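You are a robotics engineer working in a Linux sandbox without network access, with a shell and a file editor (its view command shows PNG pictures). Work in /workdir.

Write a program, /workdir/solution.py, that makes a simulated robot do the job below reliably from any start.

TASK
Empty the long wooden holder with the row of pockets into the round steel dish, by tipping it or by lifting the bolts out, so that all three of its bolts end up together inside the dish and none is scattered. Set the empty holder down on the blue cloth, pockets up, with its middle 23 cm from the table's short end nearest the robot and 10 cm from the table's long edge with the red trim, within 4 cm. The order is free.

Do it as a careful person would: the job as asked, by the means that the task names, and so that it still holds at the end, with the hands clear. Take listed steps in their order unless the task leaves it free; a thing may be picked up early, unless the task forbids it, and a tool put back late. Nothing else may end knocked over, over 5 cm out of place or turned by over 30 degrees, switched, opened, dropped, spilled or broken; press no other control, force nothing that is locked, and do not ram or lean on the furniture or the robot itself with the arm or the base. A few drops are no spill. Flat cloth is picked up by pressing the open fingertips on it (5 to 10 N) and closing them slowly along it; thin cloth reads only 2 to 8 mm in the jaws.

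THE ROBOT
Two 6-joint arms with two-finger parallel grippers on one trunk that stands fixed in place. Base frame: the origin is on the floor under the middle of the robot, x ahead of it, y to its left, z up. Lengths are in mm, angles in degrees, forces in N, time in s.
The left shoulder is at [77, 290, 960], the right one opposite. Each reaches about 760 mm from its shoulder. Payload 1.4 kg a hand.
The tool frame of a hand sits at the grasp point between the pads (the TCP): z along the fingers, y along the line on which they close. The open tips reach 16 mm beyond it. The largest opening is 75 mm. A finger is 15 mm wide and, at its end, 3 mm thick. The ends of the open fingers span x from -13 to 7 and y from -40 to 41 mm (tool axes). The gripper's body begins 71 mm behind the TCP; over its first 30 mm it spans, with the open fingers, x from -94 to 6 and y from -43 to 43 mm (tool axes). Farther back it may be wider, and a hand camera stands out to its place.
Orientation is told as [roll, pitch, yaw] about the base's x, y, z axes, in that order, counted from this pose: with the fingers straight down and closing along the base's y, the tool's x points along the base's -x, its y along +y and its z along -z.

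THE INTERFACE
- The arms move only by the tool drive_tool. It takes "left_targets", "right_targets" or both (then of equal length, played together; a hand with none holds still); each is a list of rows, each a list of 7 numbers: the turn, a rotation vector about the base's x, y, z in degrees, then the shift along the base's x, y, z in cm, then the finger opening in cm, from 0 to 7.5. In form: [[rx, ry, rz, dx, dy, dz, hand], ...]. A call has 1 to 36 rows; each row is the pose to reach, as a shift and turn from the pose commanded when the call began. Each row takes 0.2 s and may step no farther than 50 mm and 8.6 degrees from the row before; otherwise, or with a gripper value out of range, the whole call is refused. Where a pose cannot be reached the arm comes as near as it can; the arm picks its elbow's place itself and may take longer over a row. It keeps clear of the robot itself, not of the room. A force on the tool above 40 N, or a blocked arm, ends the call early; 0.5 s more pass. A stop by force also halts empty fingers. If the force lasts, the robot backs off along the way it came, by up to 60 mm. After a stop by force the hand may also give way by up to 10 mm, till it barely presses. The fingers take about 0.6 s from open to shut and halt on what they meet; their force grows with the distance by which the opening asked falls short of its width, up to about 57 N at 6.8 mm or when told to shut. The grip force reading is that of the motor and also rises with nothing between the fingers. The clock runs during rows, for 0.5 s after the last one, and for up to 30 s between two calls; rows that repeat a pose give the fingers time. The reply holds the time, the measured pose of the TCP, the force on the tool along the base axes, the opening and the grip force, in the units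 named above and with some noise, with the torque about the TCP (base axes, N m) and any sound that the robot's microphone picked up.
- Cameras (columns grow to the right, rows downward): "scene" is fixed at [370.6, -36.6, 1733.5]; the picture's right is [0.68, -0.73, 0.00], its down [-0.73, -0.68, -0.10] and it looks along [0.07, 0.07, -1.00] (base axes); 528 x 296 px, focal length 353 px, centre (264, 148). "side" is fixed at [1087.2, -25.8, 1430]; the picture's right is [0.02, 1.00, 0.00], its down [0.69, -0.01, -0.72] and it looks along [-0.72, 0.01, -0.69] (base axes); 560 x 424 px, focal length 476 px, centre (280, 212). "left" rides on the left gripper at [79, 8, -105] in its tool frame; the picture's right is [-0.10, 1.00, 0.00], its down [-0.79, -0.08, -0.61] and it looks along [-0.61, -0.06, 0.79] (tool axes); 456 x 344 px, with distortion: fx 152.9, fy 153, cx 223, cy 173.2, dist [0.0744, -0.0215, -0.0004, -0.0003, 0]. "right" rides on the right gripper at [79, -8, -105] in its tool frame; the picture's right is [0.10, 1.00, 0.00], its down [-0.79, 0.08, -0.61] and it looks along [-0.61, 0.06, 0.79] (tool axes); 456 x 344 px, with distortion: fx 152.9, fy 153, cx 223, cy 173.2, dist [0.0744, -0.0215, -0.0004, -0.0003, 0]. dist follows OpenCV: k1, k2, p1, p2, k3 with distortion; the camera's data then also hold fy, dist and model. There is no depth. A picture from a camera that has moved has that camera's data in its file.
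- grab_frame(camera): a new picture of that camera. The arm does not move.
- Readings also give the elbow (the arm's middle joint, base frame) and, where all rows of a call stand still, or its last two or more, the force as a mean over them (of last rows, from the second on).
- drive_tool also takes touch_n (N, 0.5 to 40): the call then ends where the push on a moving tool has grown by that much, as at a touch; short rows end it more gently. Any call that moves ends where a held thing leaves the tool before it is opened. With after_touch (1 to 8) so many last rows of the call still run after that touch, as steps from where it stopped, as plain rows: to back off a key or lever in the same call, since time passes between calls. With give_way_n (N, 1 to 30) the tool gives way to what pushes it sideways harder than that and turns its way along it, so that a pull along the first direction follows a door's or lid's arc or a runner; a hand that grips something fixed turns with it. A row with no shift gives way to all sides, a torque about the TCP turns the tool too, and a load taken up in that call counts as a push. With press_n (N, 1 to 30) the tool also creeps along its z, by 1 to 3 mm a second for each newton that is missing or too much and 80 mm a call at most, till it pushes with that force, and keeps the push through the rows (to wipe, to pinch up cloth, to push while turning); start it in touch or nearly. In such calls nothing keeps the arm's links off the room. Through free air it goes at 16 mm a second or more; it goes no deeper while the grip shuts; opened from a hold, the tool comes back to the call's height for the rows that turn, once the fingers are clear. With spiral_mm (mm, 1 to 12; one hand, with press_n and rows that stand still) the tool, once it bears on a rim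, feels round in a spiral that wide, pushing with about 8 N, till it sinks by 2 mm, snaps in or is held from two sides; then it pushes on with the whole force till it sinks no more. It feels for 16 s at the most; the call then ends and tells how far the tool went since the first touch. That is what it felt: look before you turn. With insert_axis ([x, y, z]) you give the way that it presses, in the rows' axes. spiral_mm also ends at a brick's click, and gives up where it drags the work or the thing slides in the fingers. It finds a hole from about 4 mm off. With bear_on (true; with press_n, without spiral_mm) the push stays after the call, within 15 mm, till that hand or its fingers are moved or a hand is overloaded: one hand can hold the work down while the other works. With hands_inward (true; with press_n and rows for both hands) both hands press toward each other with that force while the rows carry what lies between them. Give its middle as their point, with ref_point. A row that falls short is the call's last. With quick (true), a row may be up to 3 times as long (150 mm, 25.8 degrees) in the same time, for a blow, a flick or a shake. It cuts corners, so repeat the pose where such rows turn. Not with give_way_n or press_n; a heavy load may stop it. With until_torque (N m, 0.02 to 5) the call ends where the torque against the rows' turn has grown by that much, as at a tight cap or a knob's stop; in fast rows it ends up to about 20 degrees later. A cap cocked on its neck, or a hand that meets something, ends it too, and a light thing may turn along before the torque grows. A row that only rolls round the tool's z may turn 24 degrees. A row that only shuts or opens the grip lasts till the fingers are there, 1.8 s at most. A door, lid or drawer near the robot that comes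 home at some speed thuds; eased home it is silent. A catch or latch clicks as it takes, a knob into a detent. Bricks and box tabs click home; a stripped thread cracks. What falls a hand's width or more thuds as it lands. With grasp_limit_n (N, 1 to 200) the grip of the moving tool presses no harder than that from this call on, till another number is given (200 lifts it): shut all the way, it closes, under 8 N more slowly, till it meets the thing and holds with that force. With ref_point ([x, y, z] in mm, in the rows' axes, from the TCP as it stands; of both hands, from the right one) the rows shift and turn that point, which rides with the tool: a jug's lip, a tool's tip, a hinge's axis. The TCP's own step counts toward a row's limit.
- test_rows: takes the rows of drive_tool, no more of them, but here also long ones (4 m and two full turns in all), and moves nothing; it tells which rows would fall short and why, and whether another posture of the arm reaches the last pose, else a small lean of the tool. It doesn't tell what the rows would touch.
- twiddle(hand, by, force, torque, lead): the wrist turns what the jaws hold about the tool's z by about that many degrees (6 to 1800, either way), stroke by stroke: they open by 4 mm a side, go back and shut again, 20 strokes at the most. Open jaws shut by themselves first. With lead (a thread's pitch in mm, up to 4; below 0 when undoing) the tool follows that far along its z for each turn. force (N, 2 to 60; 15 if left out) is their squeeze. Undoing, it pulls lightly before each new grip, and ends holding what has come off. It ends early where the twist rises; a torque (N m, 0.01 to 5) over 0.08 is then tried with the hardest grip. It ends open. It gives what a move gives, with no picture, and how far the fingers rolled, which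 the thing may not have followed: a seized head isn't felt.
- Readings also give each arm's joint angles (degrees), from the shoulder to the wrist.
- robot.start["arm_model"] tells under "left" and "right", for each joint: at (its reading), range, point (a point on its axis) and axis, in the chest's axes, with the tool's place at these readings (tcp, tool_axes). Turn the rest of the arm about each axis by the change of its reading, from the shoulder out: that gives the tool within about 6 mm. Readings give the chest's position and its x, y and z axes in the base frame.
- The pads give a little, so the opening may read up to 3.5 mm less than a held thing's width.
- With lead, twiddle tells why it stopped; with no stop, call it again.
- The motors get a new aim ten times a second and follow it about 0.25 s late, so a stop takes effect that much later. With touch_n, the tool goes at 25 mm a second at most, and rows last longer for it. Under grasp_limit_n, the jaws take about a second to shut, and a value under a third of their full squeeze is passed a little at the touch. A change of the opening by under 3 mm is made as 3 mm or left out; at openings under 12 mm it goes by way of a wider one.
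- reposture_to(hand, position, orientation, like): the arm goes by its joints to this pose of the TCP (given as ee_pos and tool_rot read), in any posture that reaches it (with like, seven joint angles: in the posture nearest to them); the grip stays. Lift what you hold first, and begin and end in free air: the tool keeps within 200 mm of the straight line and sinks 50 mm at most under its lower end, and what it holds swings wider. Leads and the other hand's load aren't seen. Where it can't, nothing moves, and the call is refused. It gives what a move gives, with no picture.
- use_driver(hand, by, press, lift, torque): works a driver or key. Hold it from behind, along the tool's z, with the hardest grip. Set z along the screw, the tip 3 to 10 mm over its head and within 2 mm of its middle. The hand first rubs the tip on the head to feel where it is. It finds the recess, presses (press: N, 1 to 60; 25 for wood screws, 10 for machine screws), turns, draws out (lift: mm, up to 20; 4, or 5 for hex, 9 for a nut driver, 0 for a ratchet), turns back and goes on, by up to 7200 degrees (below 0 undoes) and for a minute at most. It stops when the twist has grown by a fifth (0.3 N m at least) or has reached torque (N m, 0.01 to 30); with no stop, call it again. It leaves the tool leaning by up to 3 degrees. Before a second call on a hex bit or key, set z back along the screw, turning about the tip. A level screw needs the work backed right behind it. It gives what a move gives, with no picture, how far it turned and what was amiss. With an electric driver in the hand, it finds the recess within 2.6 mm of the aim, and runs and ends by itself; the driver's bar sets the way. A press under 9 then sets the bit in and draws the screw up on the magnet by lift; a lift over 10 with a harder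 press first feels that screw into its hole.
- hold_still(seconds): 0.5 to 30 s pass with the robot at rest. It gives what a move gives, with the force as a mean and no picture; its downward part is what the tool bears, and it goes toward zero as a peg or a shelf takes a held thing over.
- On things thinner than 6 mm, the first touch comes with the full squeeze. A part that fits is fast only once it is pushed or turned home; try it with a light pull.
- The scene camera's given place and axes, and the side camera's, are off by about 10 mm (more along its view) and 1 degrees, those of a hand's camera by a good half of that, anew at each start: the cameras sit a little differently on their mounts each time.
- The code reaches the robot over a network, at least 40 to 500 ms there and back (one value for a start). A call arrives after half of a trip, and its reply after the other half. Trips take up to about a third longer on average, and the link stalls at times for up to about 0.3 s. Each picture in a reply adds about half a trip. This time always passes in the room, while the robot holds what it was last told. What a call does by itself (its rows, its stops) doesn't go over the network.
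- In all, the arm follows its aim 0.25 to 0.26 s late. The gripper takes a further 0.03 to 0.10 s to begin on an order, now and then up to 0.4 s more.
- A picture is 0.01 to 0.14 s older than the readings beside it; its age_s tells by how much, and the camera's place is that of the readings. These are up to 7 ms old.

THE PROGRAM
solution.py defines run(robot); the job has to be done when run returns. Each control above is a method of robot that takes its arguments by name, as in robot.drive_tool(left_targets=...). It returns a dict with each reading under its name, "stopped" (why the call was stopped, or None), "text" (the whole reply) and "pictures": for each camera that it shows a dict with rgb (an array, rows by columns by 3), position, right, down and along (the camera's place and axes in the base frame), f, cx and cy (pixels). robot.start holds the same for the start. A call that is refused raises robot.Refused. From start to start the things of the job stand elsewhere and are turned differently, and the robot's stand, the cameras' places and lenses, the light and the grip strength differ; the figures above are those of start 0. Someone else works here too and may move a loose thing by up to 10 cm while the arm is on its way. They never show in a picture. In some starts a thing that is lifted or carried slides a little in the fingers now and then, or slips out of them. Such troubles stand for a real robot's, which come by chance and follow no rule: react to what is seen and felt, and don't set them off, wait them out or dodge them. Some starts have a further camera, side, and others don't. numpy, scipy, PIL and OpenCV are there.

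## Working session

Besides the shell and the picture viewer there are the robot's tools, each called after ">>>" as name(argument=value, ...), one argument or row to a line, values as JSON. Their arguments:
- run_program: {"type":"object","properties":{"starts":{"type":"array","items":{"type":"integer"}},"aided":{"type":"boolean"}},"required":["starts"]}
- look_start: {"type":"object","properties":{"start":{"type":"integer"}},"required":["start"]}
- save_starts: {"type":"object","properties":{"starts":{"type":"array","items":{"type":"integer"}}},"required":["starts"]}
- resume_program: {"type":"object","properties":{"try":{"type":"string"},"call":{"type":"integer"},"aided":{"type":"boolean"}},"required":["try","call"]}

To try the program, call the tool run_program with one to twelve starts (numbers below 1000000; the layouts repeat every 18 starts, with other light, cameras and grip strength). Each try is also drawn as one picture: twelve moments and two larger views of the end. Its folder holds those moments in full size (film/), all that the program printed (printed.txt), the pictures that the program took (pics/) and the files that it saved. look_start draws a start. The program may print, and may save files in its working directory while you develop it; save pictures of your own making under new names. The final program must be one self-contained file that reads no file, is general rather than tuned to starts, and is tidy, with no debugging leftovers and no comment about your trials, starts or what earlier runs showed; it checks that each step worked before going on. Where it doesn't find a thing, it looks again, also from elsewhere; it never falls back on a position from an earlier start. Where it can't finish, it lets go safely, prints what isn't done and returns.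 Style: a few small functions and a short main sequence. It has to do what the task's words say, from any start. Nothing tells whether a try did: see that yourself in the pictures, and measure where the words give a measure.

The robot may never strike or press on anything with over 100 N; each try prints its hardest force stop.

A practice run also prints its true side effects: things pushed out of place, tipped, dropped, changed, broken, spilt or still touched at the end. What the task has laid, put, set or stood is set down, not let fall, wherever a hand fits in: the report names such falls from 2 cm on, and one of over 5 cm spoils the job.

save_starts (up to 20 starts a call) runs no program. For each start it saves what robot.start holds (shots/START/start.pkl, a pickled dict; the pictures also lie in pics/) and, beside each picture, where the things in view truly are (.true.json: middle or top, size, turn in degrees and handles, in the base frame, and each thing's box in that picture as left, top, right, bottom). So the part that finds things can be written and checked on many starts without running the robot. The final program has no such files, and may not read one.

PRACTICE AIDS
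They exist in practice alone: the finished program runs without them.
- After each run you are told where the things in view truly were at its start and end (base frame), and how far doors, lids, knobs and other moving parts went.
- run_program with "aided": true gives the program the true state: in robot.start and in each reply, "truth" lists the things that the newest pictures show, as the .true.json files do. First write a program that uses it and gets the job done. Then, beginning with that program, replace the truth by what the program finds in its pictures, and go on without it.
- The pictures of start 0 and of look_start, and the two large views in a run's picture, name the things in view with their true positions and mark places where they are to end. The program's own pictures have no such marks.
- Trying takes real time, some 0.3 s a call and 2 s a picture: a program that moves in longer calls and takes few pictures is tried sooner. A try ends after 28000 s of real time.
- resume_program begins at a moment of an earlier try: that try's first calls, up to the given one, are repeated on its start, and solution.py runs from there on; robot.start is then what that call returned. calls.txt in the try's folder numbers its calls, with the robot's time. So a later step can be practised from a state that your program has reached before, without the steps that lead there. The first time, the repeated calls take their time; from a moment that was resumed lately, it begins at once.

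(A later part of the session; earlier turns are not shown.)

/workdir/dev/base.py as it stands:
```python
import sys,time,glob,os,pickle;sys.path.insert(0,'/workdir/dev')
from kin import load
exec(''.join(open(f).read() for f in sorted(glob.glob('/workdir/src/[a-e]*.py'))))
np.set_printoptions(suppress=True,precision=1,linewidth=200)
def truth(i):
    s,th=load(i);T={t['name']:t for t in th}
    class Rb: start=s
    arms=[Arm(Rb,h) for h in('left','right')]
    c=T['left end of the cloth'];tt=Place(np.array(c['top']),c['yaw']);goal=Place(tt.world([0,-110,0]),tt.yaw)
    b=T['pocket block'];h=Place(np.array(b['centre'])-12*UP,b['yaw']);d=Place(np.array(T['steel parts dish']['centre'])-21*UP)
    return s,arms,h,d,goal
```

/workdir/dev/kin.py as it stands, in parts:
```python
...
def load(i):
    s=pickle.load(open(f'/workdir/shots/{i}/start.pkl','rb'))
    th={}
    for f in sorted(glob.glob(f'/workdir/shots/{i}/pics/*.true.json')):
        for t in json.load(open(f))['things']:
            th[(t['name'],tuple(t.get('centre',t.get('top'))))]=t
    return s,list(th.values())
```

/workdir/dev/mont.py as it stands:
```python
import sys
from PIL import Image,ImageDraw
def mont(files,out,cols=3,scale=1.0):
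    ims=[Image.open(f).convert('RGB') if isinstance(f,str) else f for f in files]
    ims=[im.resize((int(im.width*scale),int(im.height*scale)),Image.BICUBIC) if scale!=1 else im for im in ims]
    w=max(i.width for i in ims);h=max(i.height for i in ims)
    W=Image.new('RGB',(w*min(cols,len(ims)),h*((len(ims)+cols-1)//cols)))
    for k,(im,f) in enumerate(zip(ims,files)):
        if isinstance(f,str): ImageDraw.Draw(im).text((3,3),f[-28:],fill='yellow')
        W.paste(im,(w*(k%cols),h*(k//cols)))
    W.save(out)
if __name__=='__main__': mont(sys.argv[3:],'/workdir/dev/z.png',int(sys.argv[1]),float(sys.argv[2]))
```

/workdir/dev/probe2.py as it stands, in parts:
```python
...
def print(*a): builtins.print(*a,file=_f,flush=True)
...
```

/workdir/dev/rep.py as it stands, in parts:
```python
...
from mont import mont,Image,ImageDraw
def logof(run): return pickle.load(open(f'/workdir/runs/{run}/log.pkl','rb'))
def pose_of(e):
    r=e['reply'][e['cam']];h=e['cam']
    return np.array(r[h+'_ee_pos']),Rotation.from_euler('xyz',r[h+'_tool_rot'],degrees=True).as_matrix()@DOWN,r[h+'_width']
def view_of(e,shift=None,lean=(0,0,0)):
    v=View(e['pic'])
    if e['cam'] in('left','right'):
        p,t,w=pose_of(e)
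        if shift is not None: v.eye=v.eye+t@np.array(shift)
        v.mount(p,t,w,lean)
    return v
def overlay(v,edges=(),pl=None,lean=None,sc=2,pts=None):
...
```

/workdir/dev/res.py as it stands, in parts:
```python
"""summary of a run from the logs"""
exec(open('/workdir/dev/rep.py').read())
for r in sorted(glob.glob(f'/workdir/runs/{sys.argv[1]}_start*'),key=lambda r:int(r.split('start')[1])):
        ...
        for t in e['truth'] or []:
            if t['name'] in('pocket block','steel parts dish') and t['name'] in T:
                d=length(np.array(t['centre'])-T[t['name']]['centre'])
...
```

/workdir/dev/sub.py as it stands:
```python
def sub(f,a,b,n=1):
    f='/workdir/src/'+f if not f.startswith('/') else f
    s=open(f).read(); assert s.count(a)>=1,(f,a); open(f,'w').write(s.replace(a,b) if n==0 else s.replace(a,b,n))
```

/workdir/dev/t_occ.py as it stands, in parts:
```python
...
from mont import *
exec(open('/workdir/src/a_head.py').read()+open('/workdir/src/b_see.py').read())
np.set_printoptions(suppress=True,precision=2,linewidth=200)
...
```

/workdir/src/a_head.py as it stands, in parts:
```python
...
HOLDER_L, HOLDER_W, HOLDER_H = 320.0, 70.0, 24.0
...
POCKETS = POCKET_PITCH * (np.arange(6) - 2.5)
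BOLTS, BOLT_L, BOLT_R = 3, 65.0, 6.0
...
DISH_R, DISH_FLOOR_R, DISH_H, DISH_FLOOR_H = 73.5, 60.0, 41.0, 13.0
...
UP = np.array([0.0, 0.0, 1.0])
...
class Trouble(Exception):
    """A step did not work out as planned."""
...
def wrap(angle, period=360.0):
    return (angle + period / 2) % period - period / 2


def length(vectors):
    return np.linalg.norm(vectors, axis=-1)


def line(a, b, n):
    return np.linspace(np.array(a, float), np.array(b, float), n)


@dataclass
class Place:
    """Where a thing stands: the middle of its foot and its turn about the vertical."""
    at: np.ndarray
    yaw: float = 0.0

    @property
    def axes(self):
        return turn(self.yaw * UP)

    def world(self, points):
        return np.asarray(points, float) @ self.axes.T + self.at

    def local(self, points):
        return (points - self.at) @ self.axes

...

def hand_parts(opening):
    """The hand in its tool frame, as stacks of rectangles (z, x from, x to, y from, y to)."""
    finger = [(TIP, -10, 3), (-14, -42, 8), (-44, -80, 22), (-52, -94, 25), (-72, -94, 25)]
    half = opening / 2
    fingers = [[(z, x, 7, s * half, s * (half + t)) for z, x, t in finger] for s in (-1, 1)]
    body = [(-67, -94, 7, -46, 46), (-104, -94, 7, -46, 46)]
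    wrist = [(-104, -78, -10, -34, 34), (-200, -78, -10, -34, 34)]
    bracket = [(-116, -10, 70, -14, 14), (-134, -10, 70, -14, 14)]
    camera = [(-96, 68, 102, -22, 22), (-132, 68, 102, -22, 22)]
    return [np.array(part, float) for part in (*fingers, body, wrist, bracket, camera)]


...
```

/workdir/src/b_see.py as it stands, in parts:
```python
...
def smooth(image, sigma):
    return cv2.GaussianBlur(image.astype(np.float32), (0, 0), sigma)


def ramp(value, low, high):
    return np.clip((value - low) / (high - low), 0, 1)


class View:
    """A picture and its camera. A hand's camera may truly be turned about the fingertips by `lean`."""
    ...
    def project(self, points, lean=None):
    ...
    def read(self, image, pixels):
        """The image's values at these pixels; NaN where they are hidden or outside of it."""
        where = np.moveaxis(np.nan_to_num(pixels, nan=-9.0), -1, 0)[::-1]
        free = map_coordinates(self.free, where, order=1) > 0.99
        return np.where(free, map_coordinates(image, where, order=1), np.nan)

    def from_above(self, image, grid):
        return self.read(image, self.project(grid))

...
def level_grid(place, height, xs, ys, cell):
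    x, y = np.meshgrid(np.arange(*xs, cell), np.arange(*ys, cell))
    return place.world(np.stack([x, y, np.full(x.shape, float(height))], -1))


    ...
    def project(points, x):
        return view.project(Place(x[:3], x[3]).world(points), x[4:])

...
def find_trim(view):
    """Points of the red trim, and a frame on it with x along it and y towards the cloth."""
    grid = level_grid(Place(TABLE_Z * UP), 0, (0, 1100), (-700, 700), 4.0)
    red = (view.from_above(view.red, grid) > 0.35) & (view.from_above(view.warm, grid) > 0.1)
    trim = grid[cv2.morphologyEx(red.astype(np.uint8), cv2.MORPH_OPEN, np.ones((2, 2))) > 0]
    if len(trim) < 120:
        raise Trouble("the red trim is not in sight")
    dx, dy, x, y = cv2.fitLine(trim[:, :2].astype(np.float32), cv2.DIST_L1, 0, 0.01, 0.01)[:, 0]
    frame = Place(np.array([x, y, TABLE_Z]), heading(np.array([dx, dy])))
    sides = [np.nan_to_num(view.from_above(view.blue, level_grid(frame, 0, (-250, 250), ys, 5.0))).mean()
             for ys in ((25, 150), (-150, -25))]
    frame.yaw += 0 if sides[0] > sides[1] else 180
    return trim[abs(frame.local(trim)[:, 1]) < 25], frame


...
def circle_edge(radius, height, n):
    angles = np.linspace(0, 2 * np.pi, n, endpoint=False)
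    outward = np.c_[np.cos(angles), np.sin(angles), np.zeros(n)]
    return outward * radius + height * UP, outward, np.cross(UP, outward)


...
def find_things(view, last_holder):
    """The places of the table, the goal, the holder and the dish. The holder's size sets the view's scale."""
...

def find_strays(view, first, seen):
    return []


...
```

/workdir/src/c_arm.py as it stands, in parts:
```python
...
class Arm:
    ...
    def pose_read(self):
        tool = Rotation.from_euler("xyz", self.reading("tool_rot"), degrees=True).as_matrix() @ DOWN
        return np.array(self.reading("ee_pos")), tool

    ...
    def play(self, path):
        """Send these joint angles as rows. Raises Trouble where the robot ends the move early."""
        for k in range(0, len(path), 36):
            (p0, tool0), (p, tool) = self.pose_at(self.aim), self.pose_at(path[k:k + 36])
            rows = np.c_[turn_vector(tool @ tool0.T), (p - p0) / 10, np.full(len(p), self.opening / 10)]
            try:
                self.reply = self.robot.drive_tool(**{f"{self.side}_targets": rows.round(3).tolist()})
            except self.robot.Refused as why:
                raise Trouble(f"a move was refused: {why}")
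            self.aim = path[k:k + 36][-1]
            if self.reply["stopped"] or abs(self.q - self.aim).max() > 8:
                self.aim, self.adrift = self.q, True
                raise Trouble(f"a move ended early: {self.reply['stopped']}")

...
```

View /workdir/dev/z.png

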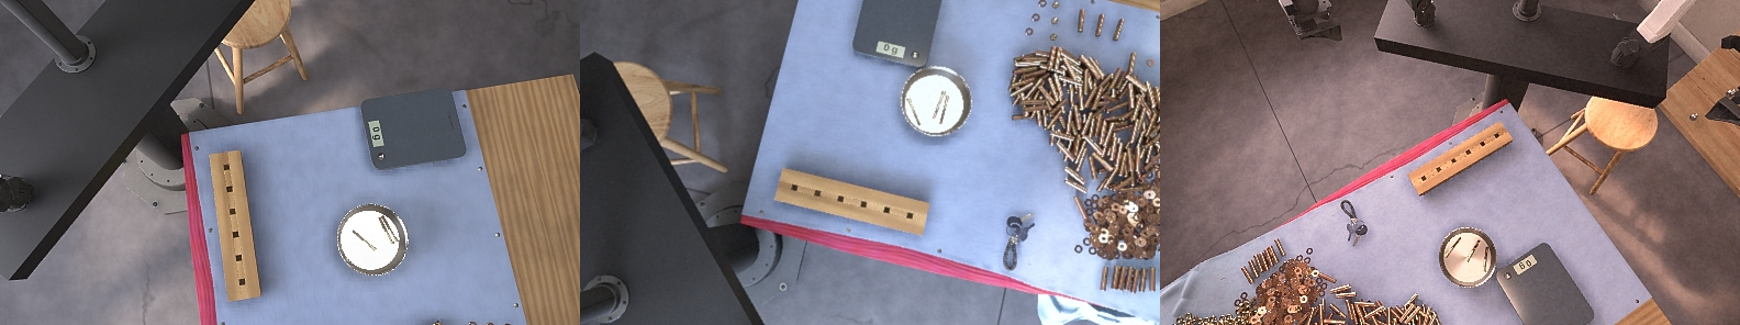

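```bash
cd /workdir; python3 - <<'E'
exec(open('/workdir/dev/sub.py').read())
sub('b_see.py','''    sides = [np.nan_to_num(view.from_above(view.blue, level_grid(frame, 0, (-250, 250), ys, 5.0))).mean()
             for ys in ((25, 150), (-150, -25))]''','''    sides = [np.percentile(np.nan_to_num(view.from_above(view.blue, level_grid(frame, 0, (-250, 250), ys, 5.0))), 75)
             for ys in ((25, 250), (-250, -25))]''')
sub('c_arm.py','''            if self.reply["stopped"] or abs(self.q - self.aim).max() > 8:
                self.aim, self.adrift = self.q, True
                raise Trouble(f"a move ended early: {self.reply['stopped']}")''','''            astray = abs(self.q - self.aim).max() > 20 or length(self.pose_read[0] - p[-1]) > 50
            if self.reply["stopped"] or astray:
                self.aim, self.adrift = self.q, True
                raise Trouble(f"a move ended early ({self.reply['stopped'] or 'short of its aim'})")''')
sub('a_head.py','''def hand_parts(opening):''','''@dataclass
class Stray(Place):
    """A bolt outside the pockets and the dish: standing at this place, or lying along its x."""
    standing: bool = False

    @property
    def ends(self):
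        """Its two ends, the top first."""
        half = BOLT_L / 2
        return self.world([[0, 0, BOLT_L], [0, 0, 0]] if self.standing else [[-half, 0, BOLT_R], [half, 0, BOLT_R]])


def hand_parts(opening):''')
s=open('/workdir/src/b_see.py').read()
s=s[:s.index('def find_strays')]+'''
def detail(view, size):
    """How far each pixel's colour is from the median colour of so many pixels around it."""
    background = cv2.medianBlur(view.rgb.clip(0, 255).astype(np.uint8), size)
    return length(np.log((view.rgb + 20) / (background + 20.0)))


def new_detail(view, earlier, size=11):
    """The fine detail that this view has and an earlier one of the same fixed camera has not."""
    return detail(view, size) - 1.3 * cv2.dilate(detail(earlier, size), np.ones((3, 3)))


def bolt_matches(view, marks, ends):
    """For each pair of ends: how fully the marks cover a bolt there, less how far they run on around it."""
    a, b = np.moveaxis(view.project(ends), 1, 0)
    way = (b - a) / np.maximum(length(b - a), 1e-6)[:, None]
    across = np.cross(ends[:, 1] - ends[:, 0] + 1e-3, ends[:, 0] - view.eye)
    radii = length(view.project(ends + BOLT_R * (across / length(across)[:, None])[:, None]) - np.stack([a, b], 1))

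    def mean(parts, sideways, onward=0.0):
        part, side = np.array(list(product(parts, sideways))).T[..., None, None]
        radius = radii[:, :1] * (1 - part) + radii[:, 1:] * part
        pixels = a + part * (b - a) + radius * (side * way[:, ::-1] * [1, -1] + onward * way)
        return np.nan_to_num(view.read(marks, pixels)).mean(0)

    inside = np.array([mean(third, (-0.55, 0, 0.55)) for third in np.linspace(0.04, 0.96, 9).reshape(3, 3)])
    beside = mean(np.linspace(0, 1, 5), (-2, 2))
    beyond = mean([0], (-0.5, 0.5), -1.7) + mean([1], (-0.5, 0.5), 1.7)
    return (inside.mean(0) + inside.min(0)) / 2 - beside - 0.3 * beyond


def search_stray(view, marks, places, handicap):
    """The standing or lying bolt at one of these places that matches the marks best, and how well."""
    best = -np.inf, None
    for standing, yaw in [(True, 0.0)] + [(False, yaw) for yaw in np.arange(0, 180, 10.0)]:
        ends = places[:, None] + Stray(np.zeros(3), yaw, standing).ends
        score = bolt_matches(view, marks, ends) - handicap(places, yaw, standing)
        if score.max() > best[0]:
            best = score.max(), Stray(places[score.argmax()], yaw, standing)
    return best


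def pixel_mask(view, point_sets):
    """The pixels inside the outline of any of these sets of points."""
    mask = np.zeros(view.light.shape, np.uint8)
    for points in point_sets:
        pixels = view.project(points)
        cv2.fillConvexPoly(mask, cv2.convexHull(pixels[np.isfinite(pixels[:, 0])].round().astype(np.int32)), 1)
    return mask > 0


def box_corners(place, xs, ys, zs):
    return place.world(list(product(xs, ys, zs)))


def find_stray(view, earlier, seen):
    """A bolt on the cloth or on the holder that was not there in the earlier view, or None."""
    holder = seen["holder"]
    pockets = [box_corners(holder, (x - 9, x + 9), (-9, 9), [HOLDER_H]) for x in POCKETS]
    dish = seen["dish"].world(np.vstack([circle_edge(DISH_R + 7, DISH_H, 24)[0], circle_edge(DISH_FLOOR_R + 7, 0, 24)[0]]))
    table = box_corners(seen["table"], (-385, 385), (-270, 270), [0])
    marks = ramp(new_detail(view, earlier), 0.06, 0.25) * pixel_mask(view, [table]) * ~pixel_mask(view, [dish, *pockets])
    grid = level_grid(seen["table"], 0, (-390, 390), (-280, 280), 3.0).reshape(-1, 3)
    grid[(abs(holder.local(grid)[:, :2]) < [HOLDER_L / 2, HOLDER_W / 2]).all(1), 2] += HOLDER_H
    places = grid[np.nan_to_num(view.from_above(smooth(marks, 3), grid + 15 * UP)) > 0.08]
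    score, stray = search_stray(view, marks, places, lambda *_: 0) if len(places) else (0, None)
    return score, stray, marks


def measure_stray(view, table, believed):
    raise Trouble("the loose bolt is not in sight")


def dish_changed(view, earlier, dish):
    """Whether something new lies on the dish's floor."""
    floor = pixel_mask(view, [dish.world(circle_edge(DISH_FLOOR_R, DISH_FLOOR_H + BOLT_R, 24)[0])])
    return np.sort(abs(view.light - earlier.light)[floor])[-floor.sum() // 25:].mean()


'''
open('/workdir/src/b_see.py','w').write(s)
E
cat > dev/t_stray.py <<'E'
exec(open('/workdir/dev/rep.py').read())
ims=[]
for r in sorted(sum([glob.glob(f'/workdir/runs/{a}_start*') for a in sys.argv[1:]],[])):
    LL=pickle.load(open(r+'/log.pkl','rb'))
    for cam in('scene','side'):
        L=[e for e in LL if e['cam']==cam]
        if len(L)<2: continue
        first=View(L[0]['pic']);last=first;out=[];h0=None;seen_before=set()
        for e in L[1:]:
            v=View(e['pic'])
            try: seen=find_things(v,None)
            except Trouble as t: out.append(str(t));continue
            if h0 is not None and length(h0.at-seen['holder'].at)>6: first=v;out.append('moved')
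            h0=seen['holder']
            t0=time.time();sc,st,marks=find_stray(v,first,seen);dt=time.time()-t0
            T={t['name']:t for t in e['truth']};H=Place(np.array(T['pocket block']['centre']),T['pocket block']['yaw'])
            off=(seen['holder'].at-H.at)*[1,1,0]
            loose=[t for t in e['truth'] if 'bolt' in t['name'] and t['centre'][2]!=804 and ('steel parts dish' not in T or length((np.array(t['centre'])-T['steel parts dish']['centre'])[:2])>70)]
            s=f"{sc:.2f}/d{dish_changed(v,last,seen['dish']):.2f}";last=v
            if loose and st is not None:
                t=min(loose,key=lambda t:length(st.ends.mean(0)-off-t['centre']))
                s+=f" [{'S' if st.standing else 'L'} true tilt {t['tilt']} err {st.ends.mean(0)-off-t['centre']}]"
            elif loose: s+=' MISSED'
            key=(len(loose),sc>0.2)
            if (loose or sc>0.2) and key not in seen_before:
                seen_before.add(key)
                c=v.project(st.at if st else H.at).astype(int);im=np.hstack([e['pic']['rgb'][max(c[1]-40,0):c[1]+40,max(c[0]-40,0):c[0]+40],np.repeat((marks[max(c[1]-40,0):c[1]+40,max(c[0]-40,0):c[0]+40,None]*255).astype(np.uint8),3,2)])
                ims.append(Image.fromarray(im))
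            out.append(s)
        print(r.split('/')[-1],cam,*out)
if ims: mont(ims[:20],'/workdir/dev/z.png',4,2.2)
E
python3 dev/t_stray.py 011 012 010
```

```text
010_start1 scene 0.00/d0.11 0.00/d0.20 0.00/d0.17 moved 0.00/d0.02 0.00/d0.02
010_start13 scene 0.00/d0.36 0.00/d0.69 0.00/d0.01 MISSED 0.00/d0.42 moved 0.00/d0.01
010_start40 scene 0.00/d0.38 0.00/d0.01 MISSED 0.00/d0.01 MISSED 0.00/d0.01 MISSED 0.00/d0.53 0.00/d0.57 moved 0.00/d0.01
010_start43 scene 0.00/d0.62 0.00/d1.00 0.00/d1.16 moved 0.00/d0.01
010_start44 scene 0.00/d0.22 0.00/d0.34 0.00/d0.29 moved 0.00/d0.02 moved 0.00/d0.01 0.00/d0.01 0.00/d0.01 moved 0.00/d0.01
010_start46 scene 0.00/d0.49 0.00/d0.74 0.00/d0.68 moved 0.00/d0.01
011_start0 scene 0.00/d0.01 0.43/d0.01 [S true tilt 0 err [-0.1  1.6  0.5]] 0.72/d0.01 [S true tilt 0 err [2.8 1.5 0.5]] 0.71/d0.01 [S true tilt 0 err [2.8 1.5 0.5]]
011_start0 side 0.48/d0.02 [S true tilt 0 err [ 7.  -0.8  0.5]]
011_start13 scene 0.00/d0.01 0.73/d0.01 [S true tilt 0 err [ 2.9 -5.1  0.5]] 0.73/d0.01 [S true tilt 0 err [ 2.8 -5.1  0.5]] 0.72/d0.01 [S true tilt 0 err [ 2.8 -5.1  0.5]]
011_start13 side 0.34/d0.01 [L true tilt 0 err [-22.3  -4.5 -26. ]]
011_start16 scene 0.00/d0.01 0.46/d0.01 [S true tilt 92 err [ 22.7 -14.4  27.5]] 0.60/d0.01 [S true tilt 0 err [-2.   0.1  0.5]] 0.60/d0.01 [S true tilt 0 err [-1.8  0.1  0.5]]
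011_start16 side the holder is not in sight the holder is not in sight
011_start6 scene 0.00/d0.02 0.78/d0.02 [S true tilt 92 err [ 16.5 -20.5  27.5]] 0.78/d0.02 [S true tilt 92 err [ 16.7 -20.4  27.5]] 0.78/d0.02 [S true tilt 92 err [ 16.8 -20.3  27.5]]
011_start6 side 0.65/d0.01 [L true tilt 92 err [ 7.9 -0.5  1. ]]
012_start47 scene 0.00/d0.01 0.00/d0.07 0.00/d0.04 0.00/d0.11 moved 0.00/d0.01
012_start48 scene 0.00/d0.02 0.00/d0.49 0.00/d0.44 0.00/d0.63 moved 0.00/d0.02
012_start49 scene 0.00/d0.02 0.00/d0.25 0.00/d0.21 0.00/d0.33 moved 0.00/d0.02
012_start50 scene 0.00/d0.01 0.00/d0.33 0.00/d0.44 0.00/d0.32 moved 0.00/d0.01 0.00/d0.01
012_start50 side 0.51/d0.69
012_start51 scene 0.00/d0.01 0.00/d0.22 0.00/d0.28 0.00/d0.44 moved 0.00/d0.01 0.00/d0.01
012_start52 scene 0.00/d0.03 0.00/d0.50 0.00/d0.81 0.00/d0.94 moved 0.00/d0.03
012_start53 scene 0.00/d0.02 0.00/d0.37 0.00/d0.31 0.00/d0.65 moved 0.00/d0.02
012_start54 scene 0.00/d0.01 0.00/d0.12 0.00/d0.24 0.00/d0.27 moved 0.00/d0.02
012_start55 scene 0.00/d0.03 0.00/d0.40 0.00/d0.37 0.00/d0.43 moved 0.00/d0.03
012_start56 scene 0.00/d0.01 0.00/d0.24 0.00/d0.31 0.00/d0.34 moved 0.00/d0.01
012_start57 scene 0.00/d0.03 0.00/d0.47 0.00/d0.79 0.00/d0.54 moved 0.00/d0.04 0.00/d0.03
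012_start58 scene 0.00/d0.01 0.00/d0.55 0.00/d0.43 0.00/d0.71 moved 0.00/d0.02
```

View /workdir/dev/z.png

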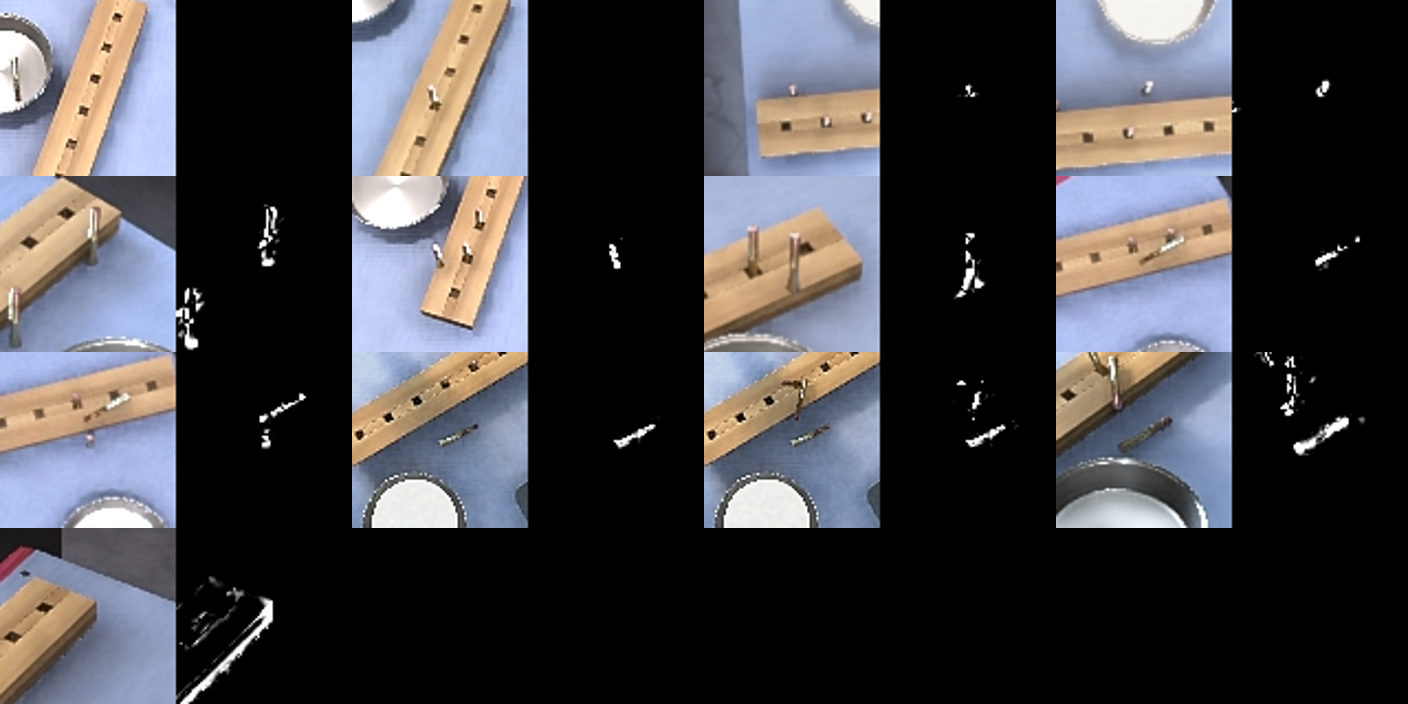

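```bash
cd /workdir; python3 - <<'E'
exec(open('/workdir/dev/sub.py').read())
s=open('/workdir/src/b_see.py').read()
s=s[:s.index('def detail(')]+'''def detail(view, size):
    """How far each pixel's colour is from the median colour of so many pixels around it."""
    background = cv2.medianBlur(view.rgb.clip(0, 255).astype(np.uint8), size)
    return length(np.log((view.rgb + 20) / (background + 20.0)))


def pixel_mask(view, *point_sets):
    """The pixels inside the outline of any of these sets of points."""
    mask = np.zeros(view.light.shape, np.uint8)
    for pixels in map(view.project, point_sets):
        pixels = pixels[np.isfinite(pixels[:, 0])].round().astype(np.int32)
        if len(pixels):
            cv2.fillConvexPoly(mask, cv2.convexHull(pixels), 1)
    return mask > 0


def rectangle(place, x, half_length, half_width, height):
    return place.world(list(product((x - half_length, x + half_length), (-half_width, half_width), [height])))


def circle(place, radius, height):
    return place.world(circle_edge(radius, height, 24)[0])


def bolt_matches(view, marks, ends):
    """For each pair of ends: how fully the marks cover a bolt there, less how far they run on around it.

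    A bolt seen end-on explains fewer marks, and counts for less.
    """
    pixels = view.project(ends)
    a, b = pixels[:, 0], pixels[:, 1]
    way = (b - a) / np.maximum(length(b - a), 1e-6)[:, None]
    across = np.cross(ends[:, 1] - ends[:, 0] + 1e-3, ends[:, 0] - view.eye)
    radii = length(view.project(ends + BOLT_R * (across / length(across)[:, None])[:, None]) - pixels)

    def mean(parts, sideways, onward=0.0):
        part, side = np.array(list(product(parts, sideways))).T[..., None, None]
        radius = radii[:, :1] * (1 - part) + radii[:, 1:] * part
        samples = a + part * (b - a) + radius * (side * way[:, ::-1] * [1, -1] + onward * way)
        return np.nan_to_num(view.read(marks, samples)).mean(0)

    inside = np.array([mean(third, (-0.55, 0, 0.55)) for third in np.linspace(0.04, 0.96, 9).reshape(3, 3)])
    beside = mean(np.linspace(0, 1, 5), (-2, 2))
    beyond = mean([0], (-0.5, 0.5), -1.7) + mean([1], (-0.5, 0.5), 1.7)
    shown = (length(b - a) / radii.mean(1) + 2) / (BOLT_L / BOLT_R + 2)
    return np.nan_to_num((0.7 * inside.mean(0) + 0.3 * inside.min(0) - beside - 0.3 * beyond) * shown ** 0.7)


def search_stray(view, marks, places, handicap):
    """The standing or lying bolt at one of these places that matches the marks best, and how well."""
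    best = -np.inf, None
    for standing, yaw in [(True, 0.0)] + [(False, yaw) for yaw in np.arange(0, 180, 10.0)]:
        ends = places[:, None] + Stray(np.zeros(3), yaw, standing).ends
        score = bolt_matches(view, marks, ends) - handicap(standing)
        if score.max() > best[0]:
            best = score.max(), Stray(places[score.argmax()], yaw, standing)
    return best


def find_stray(view, earlier, seen):
    """A bolt on the cloth or on the holder that was not there in an earlier view of this camera, or None."""
    table, holder, dish = seen["table"], seen["holder"], seen["dish"]
    bowl = np.vstack([circle(dish, DISH_R + 7, DISH_H), circle(dish, DISH_FLOOR_R + 7, 0)])
    skip = pixel_mask(view, bowl, *(rectangle(holder, x, 9, 9, HOLDER_H) for x in POCKETS))
    skip |= ~pixel_mask(view, rectangle(table, 0, 385, 270, 0))
    marks = ramp(detail(view, 11) - 1.3 * cv2.dilate(detail(earlier, 11), np.ones((3, 3))), 0.06, 0.25) * ~skip
    grid = level_grid(table, 0, (-390, 390), (-280, 280), 3.0).reshape(-1, 3)
    grid[(abs(holder.local(grid)[:, :2]) < [HOLDER_L / 2, HOLDER_W / 2]).all(1), 2] += HOLDER_H
    places = grid[view.from_above(smooth(marks, 3), grid + 15 * UP) > 0.06]
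    score, stray = search_stray(view, marks, places, lambda standing: 0.03 * (not standing)) if len(places) else (0, None)
    return stray if score > 0.1 else None


def measure_stray(view, _, believed):
    """A loose bolt's place in a close view from a hand, and that view's lean."""
    steps = np.array(list(product(range(-42, 43, 3), range(-42, 43, 3), range(-24, 25, 8))), float)
    doubt = (length(steps) / 100) ** 2
    score, stray = search_stray(view, ramp(detail(view, 41), 0.1, 0.45), believed.at + steps,
                                lambda standing: doubt + 0.08 * (standing != believed.standing))
    print(round(score, 2), end=" ")
    if score < 0.2:
        raise Trouble("the loose bolt is not in sight")
    return stray, view.lean


def dish_changed(view, earlier, dish):
    """Whether something new lies on the dish's floor."""
    floor = pixel_mask(view, circle(dish, DISH_FLOOR_R, DISH_FLOOR_H + BOLT_R))
    change = abs(np.log((view.rgb + 10) / (earlier.rgb + 10)))[floor].max(1)
    return np.percentile(change, 98.5) > 0.09


'''
open('/workdir/src/b_see.py','w').write(s)
E
cat > dev/t_stray.py <<'E'
exec(open('/workdir/dev/rep.py').read())
import re
ims=[]
def loose_of(e):
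    T={t['name']:t for t in e['truth']}
    return [t for t in e['truth'] if 'bolt' in t['name'] and t['centre'][2]<820 and t['centre'][2]!=804 and t['centre'][2] not in(779,784,785,786,783)]
for r in sorted(sum([glob.glob(f'/workdir/runs/{a}_start*') for a in sys.argv[2:]],[])):
    LL=pickle.load(open(r+'/log.pkl','rb'))
    if sys.argv[1]=='hand':
        log=open(r+'/log.txt').read();ms=re.findall(r'measure \w+ moved .*? lean \[(.*?)\] shift \[(.*?)\](?: err \[(.*?)\])?',log)
        H=[e for e in LL if e['cam'] in('left','right')]
        for e,m in zip(H,ms):
            lean,shift=(np.array(x.split(),float) for x in m[:2]);off=np.array(m[2].split(),float) if m[2] else np.zeros(3)
            v=view_of(e,shift,lean)
            if pose_of(e)[2]<50: continue
            for t in loose_of(e):
                st=t['tilt']<45;c=np.array(t['centre'])+off
                b=Stray(c-UP*(32.5 if st else 5)+[7,-7,6],0,st)
                try:
                    t0=time.time();s,_=measure_stray(v,None,b);print(r[-12:],e['n'],'S' if st else 'L','S' if s.standing else 'L',s.ends.mean(0)-c,round(wrap(s.yaw-t['yaw'],180)),f'{time.time()-t0:.1f}s')
                    ims.append(overlay(v,pts=v.project(line(*s.ends,12)),sc=1))
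                except Trouble as x: print(r[-12:],x);ims.append(overlay(v,pts=v.project(b.ends),sc=1))
        continue
    for cam in('scene','side'):
        L=[e for e in LL if e['cam']==cam]
        if len(L)<2: continue
        first=View(L[0]['pic']);last=first;out=[];h0=None
        for e in L[1:]:
            v=View(e['pic'])
            try: seen=find_things(v,None)
            except Trouble as t: out.append(str(t));continue
            if h0 is not None and length(h0.at-seen['holder'].at)>6: first=v;out.append('moved')
            h0=seen['holder'];st=find_stray(v,first,seen)
            T={t['name']:t for t in e['truth']};off=(seen['holder'].at-T['pocket block']['centre'])*[1,1,0]
            loose=loose_of(e);s='D' if dish_changed(v,last,seen['dish']) else '-';last=v
            if loose and st is not None:
                t=min(loose,key=lambda t:length(st.ends.mean(0)-off-t['centre']))
                s+=f" [{'S' if st.standing else 'L'} true tilt {t['tilt']} err {st.ends.mean(0)-off-t['centre']}]"
            elif loose: s+=' MISSED'
            elif st: s+=' FALSE'
            out.append(s)
        print(r.split('/')[-1],cam,*out)
if ims: mont(ims[:12],'/workdir/dev/z.png',4,1)
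E
python3 dev/t_stray.py scene 011 012; python3 dev/t_stray.py hand 011
```

```text
011_start0 scene - - [S true tilt 0 err [-0.1  1.6  0.5]] - [S true tilt 0 err [2.8 1.5 0.5]] - [S true tilt 0 err [2.8 1.5 0.5]]
011_start0 side - [S true tilt 0 err [ 7.  -0.8  0.5]]
011_start13 scene - - [S true tilt 0 err [ 2.9 -5.1  0.5]] - [S true tilt 0 err [ 2.8 -5.1  0.5]] - [S true tilt 0 err [ 2.8 -5.1  0.5]]
011_start13 side - [L true tilt 0 err [-22.3  -4.5 -26. ]]
011_start16 scene - - [L true tilt 92 err [ 1.4 -1.8  1. ]] - [L true tilt 92 err [ 2.6 -0.7  1. ]] - [L true tilt 92 err [ 2.7 -0.6  1. ]]
011_start16 side the holder is not in sight the holder is not in sight
011_start6 scene - - [L true tilt 92 err [ 1.4 -1.6  1. ]] - [L true tilt 92 err [ 1.6 -1.5  1. ]] - [L true tilt 92 err [ 1.8 -1.4  1. ]]
011_start6 side - [L true tilt 92 err [ 7.9 -0.5  1. ]]
012_start47 scene - - - D moved -
012_start48 scene - D D D moved -
012_start49 scene - D D D moved -
012_start50 scene - D D D moved - -
012_start50 side D FALSE
012_start51 scene - D D D moved - -
012_start52 scene - D D D moved -
012_start53 scene - D D D moved -
012_start54 scene - D D D moved -
012_start55 scene - D D D moved -
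012_start56 scene - D D D moved -
012_start57 scene - D D D moved - -
012_start58 scene - D D D moved -
0.27 s/011_start0 21 S L [ 10.  -19.  -36.5] -6 0.6s
0.33 s/011_start0 23 S L [ -5.   -1.  -12.5] -6 0.5s
0.0 s/011_start0 the loose bolt is not in sight
0.5 s/011_start0 37 S S [  7.   8. -10.] 33 0.5s
0.0 s/011_start0 the loose bolt is not in sight
0.52 s/011_start0 39 S S [ 16.   5. -18.] 33 0.5s
0.0 s/011_start0 the loose bolt is not in sight
0.43 s/011_start0 50 S S [ -2.  11. -10.] 33 0.5s
0.26 /011_start13 23 S L [-5.  14.   3.5] -37 0.5s
0.36 /011_start13 33 S L [ 28.   26.  -12.5] -27 0.5s
0.35 /011_start13 35 S L [ 31.   32.  -20.5] -47 0.5s
0.46 /011_start16 21 L L [-2. -1. -1.] -80 0.6s
0.0 /011_start16 the loose bolt is not in sight
0.0 /011_start16 the loose bolt is not in sight
0.55 /011_start16 47 L L [-2. -7. -9.] -82 0.5s
0.39 /011_start16 47 S L [  4.  -19.  -12.5] -79 0.5s
0.48 /011_start16 49 L L [ -2. -10.  -9.] -82 0.5s
0.32 /011_start16 49 S L [  1.  -19.  -12.5] -79 0.5s
0.4 /011_start16 60 L L [  7. -16.  15.] 8 0.5s
0.31 /011_start16 60 S L [ -2.  -16.    3.5] -59 0.5s
0.61 s/011_start6 23 L L [-11. -16.  -9.] -70 0.4s
0.43 s/011_start6 37 L L [ 4.  8. -9.] -70 0.5s
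0.4 s/011_start6 37 L L [  1. -25.   7.] 85 0.5s
0.36 s/011_start6 39 L L [ 1.  2. -1.] -70 0.5s
0.3 s/011_start6 39 L L [-17. -10.  31.] -65 0.5s
0.44 s/011_start6 50 L L [-14. -16.   7.] -60 0.5s
0.42 s/011_start6 50 L L [ -2. -31.  15.] 85 0.5s
0.49 s/011_start6 52 L L [-17.   2.  31.] -60 0.5s
0.54 s/011_start6 52 L L [22. 11. 23.] 55 0.5s
0.63 s/011_start6 64 L L [  1. -10.  -9.] -80 0.5s
0.48 s/011_start6 64 L L [-5. -4. -9.] -85 0.5s
```

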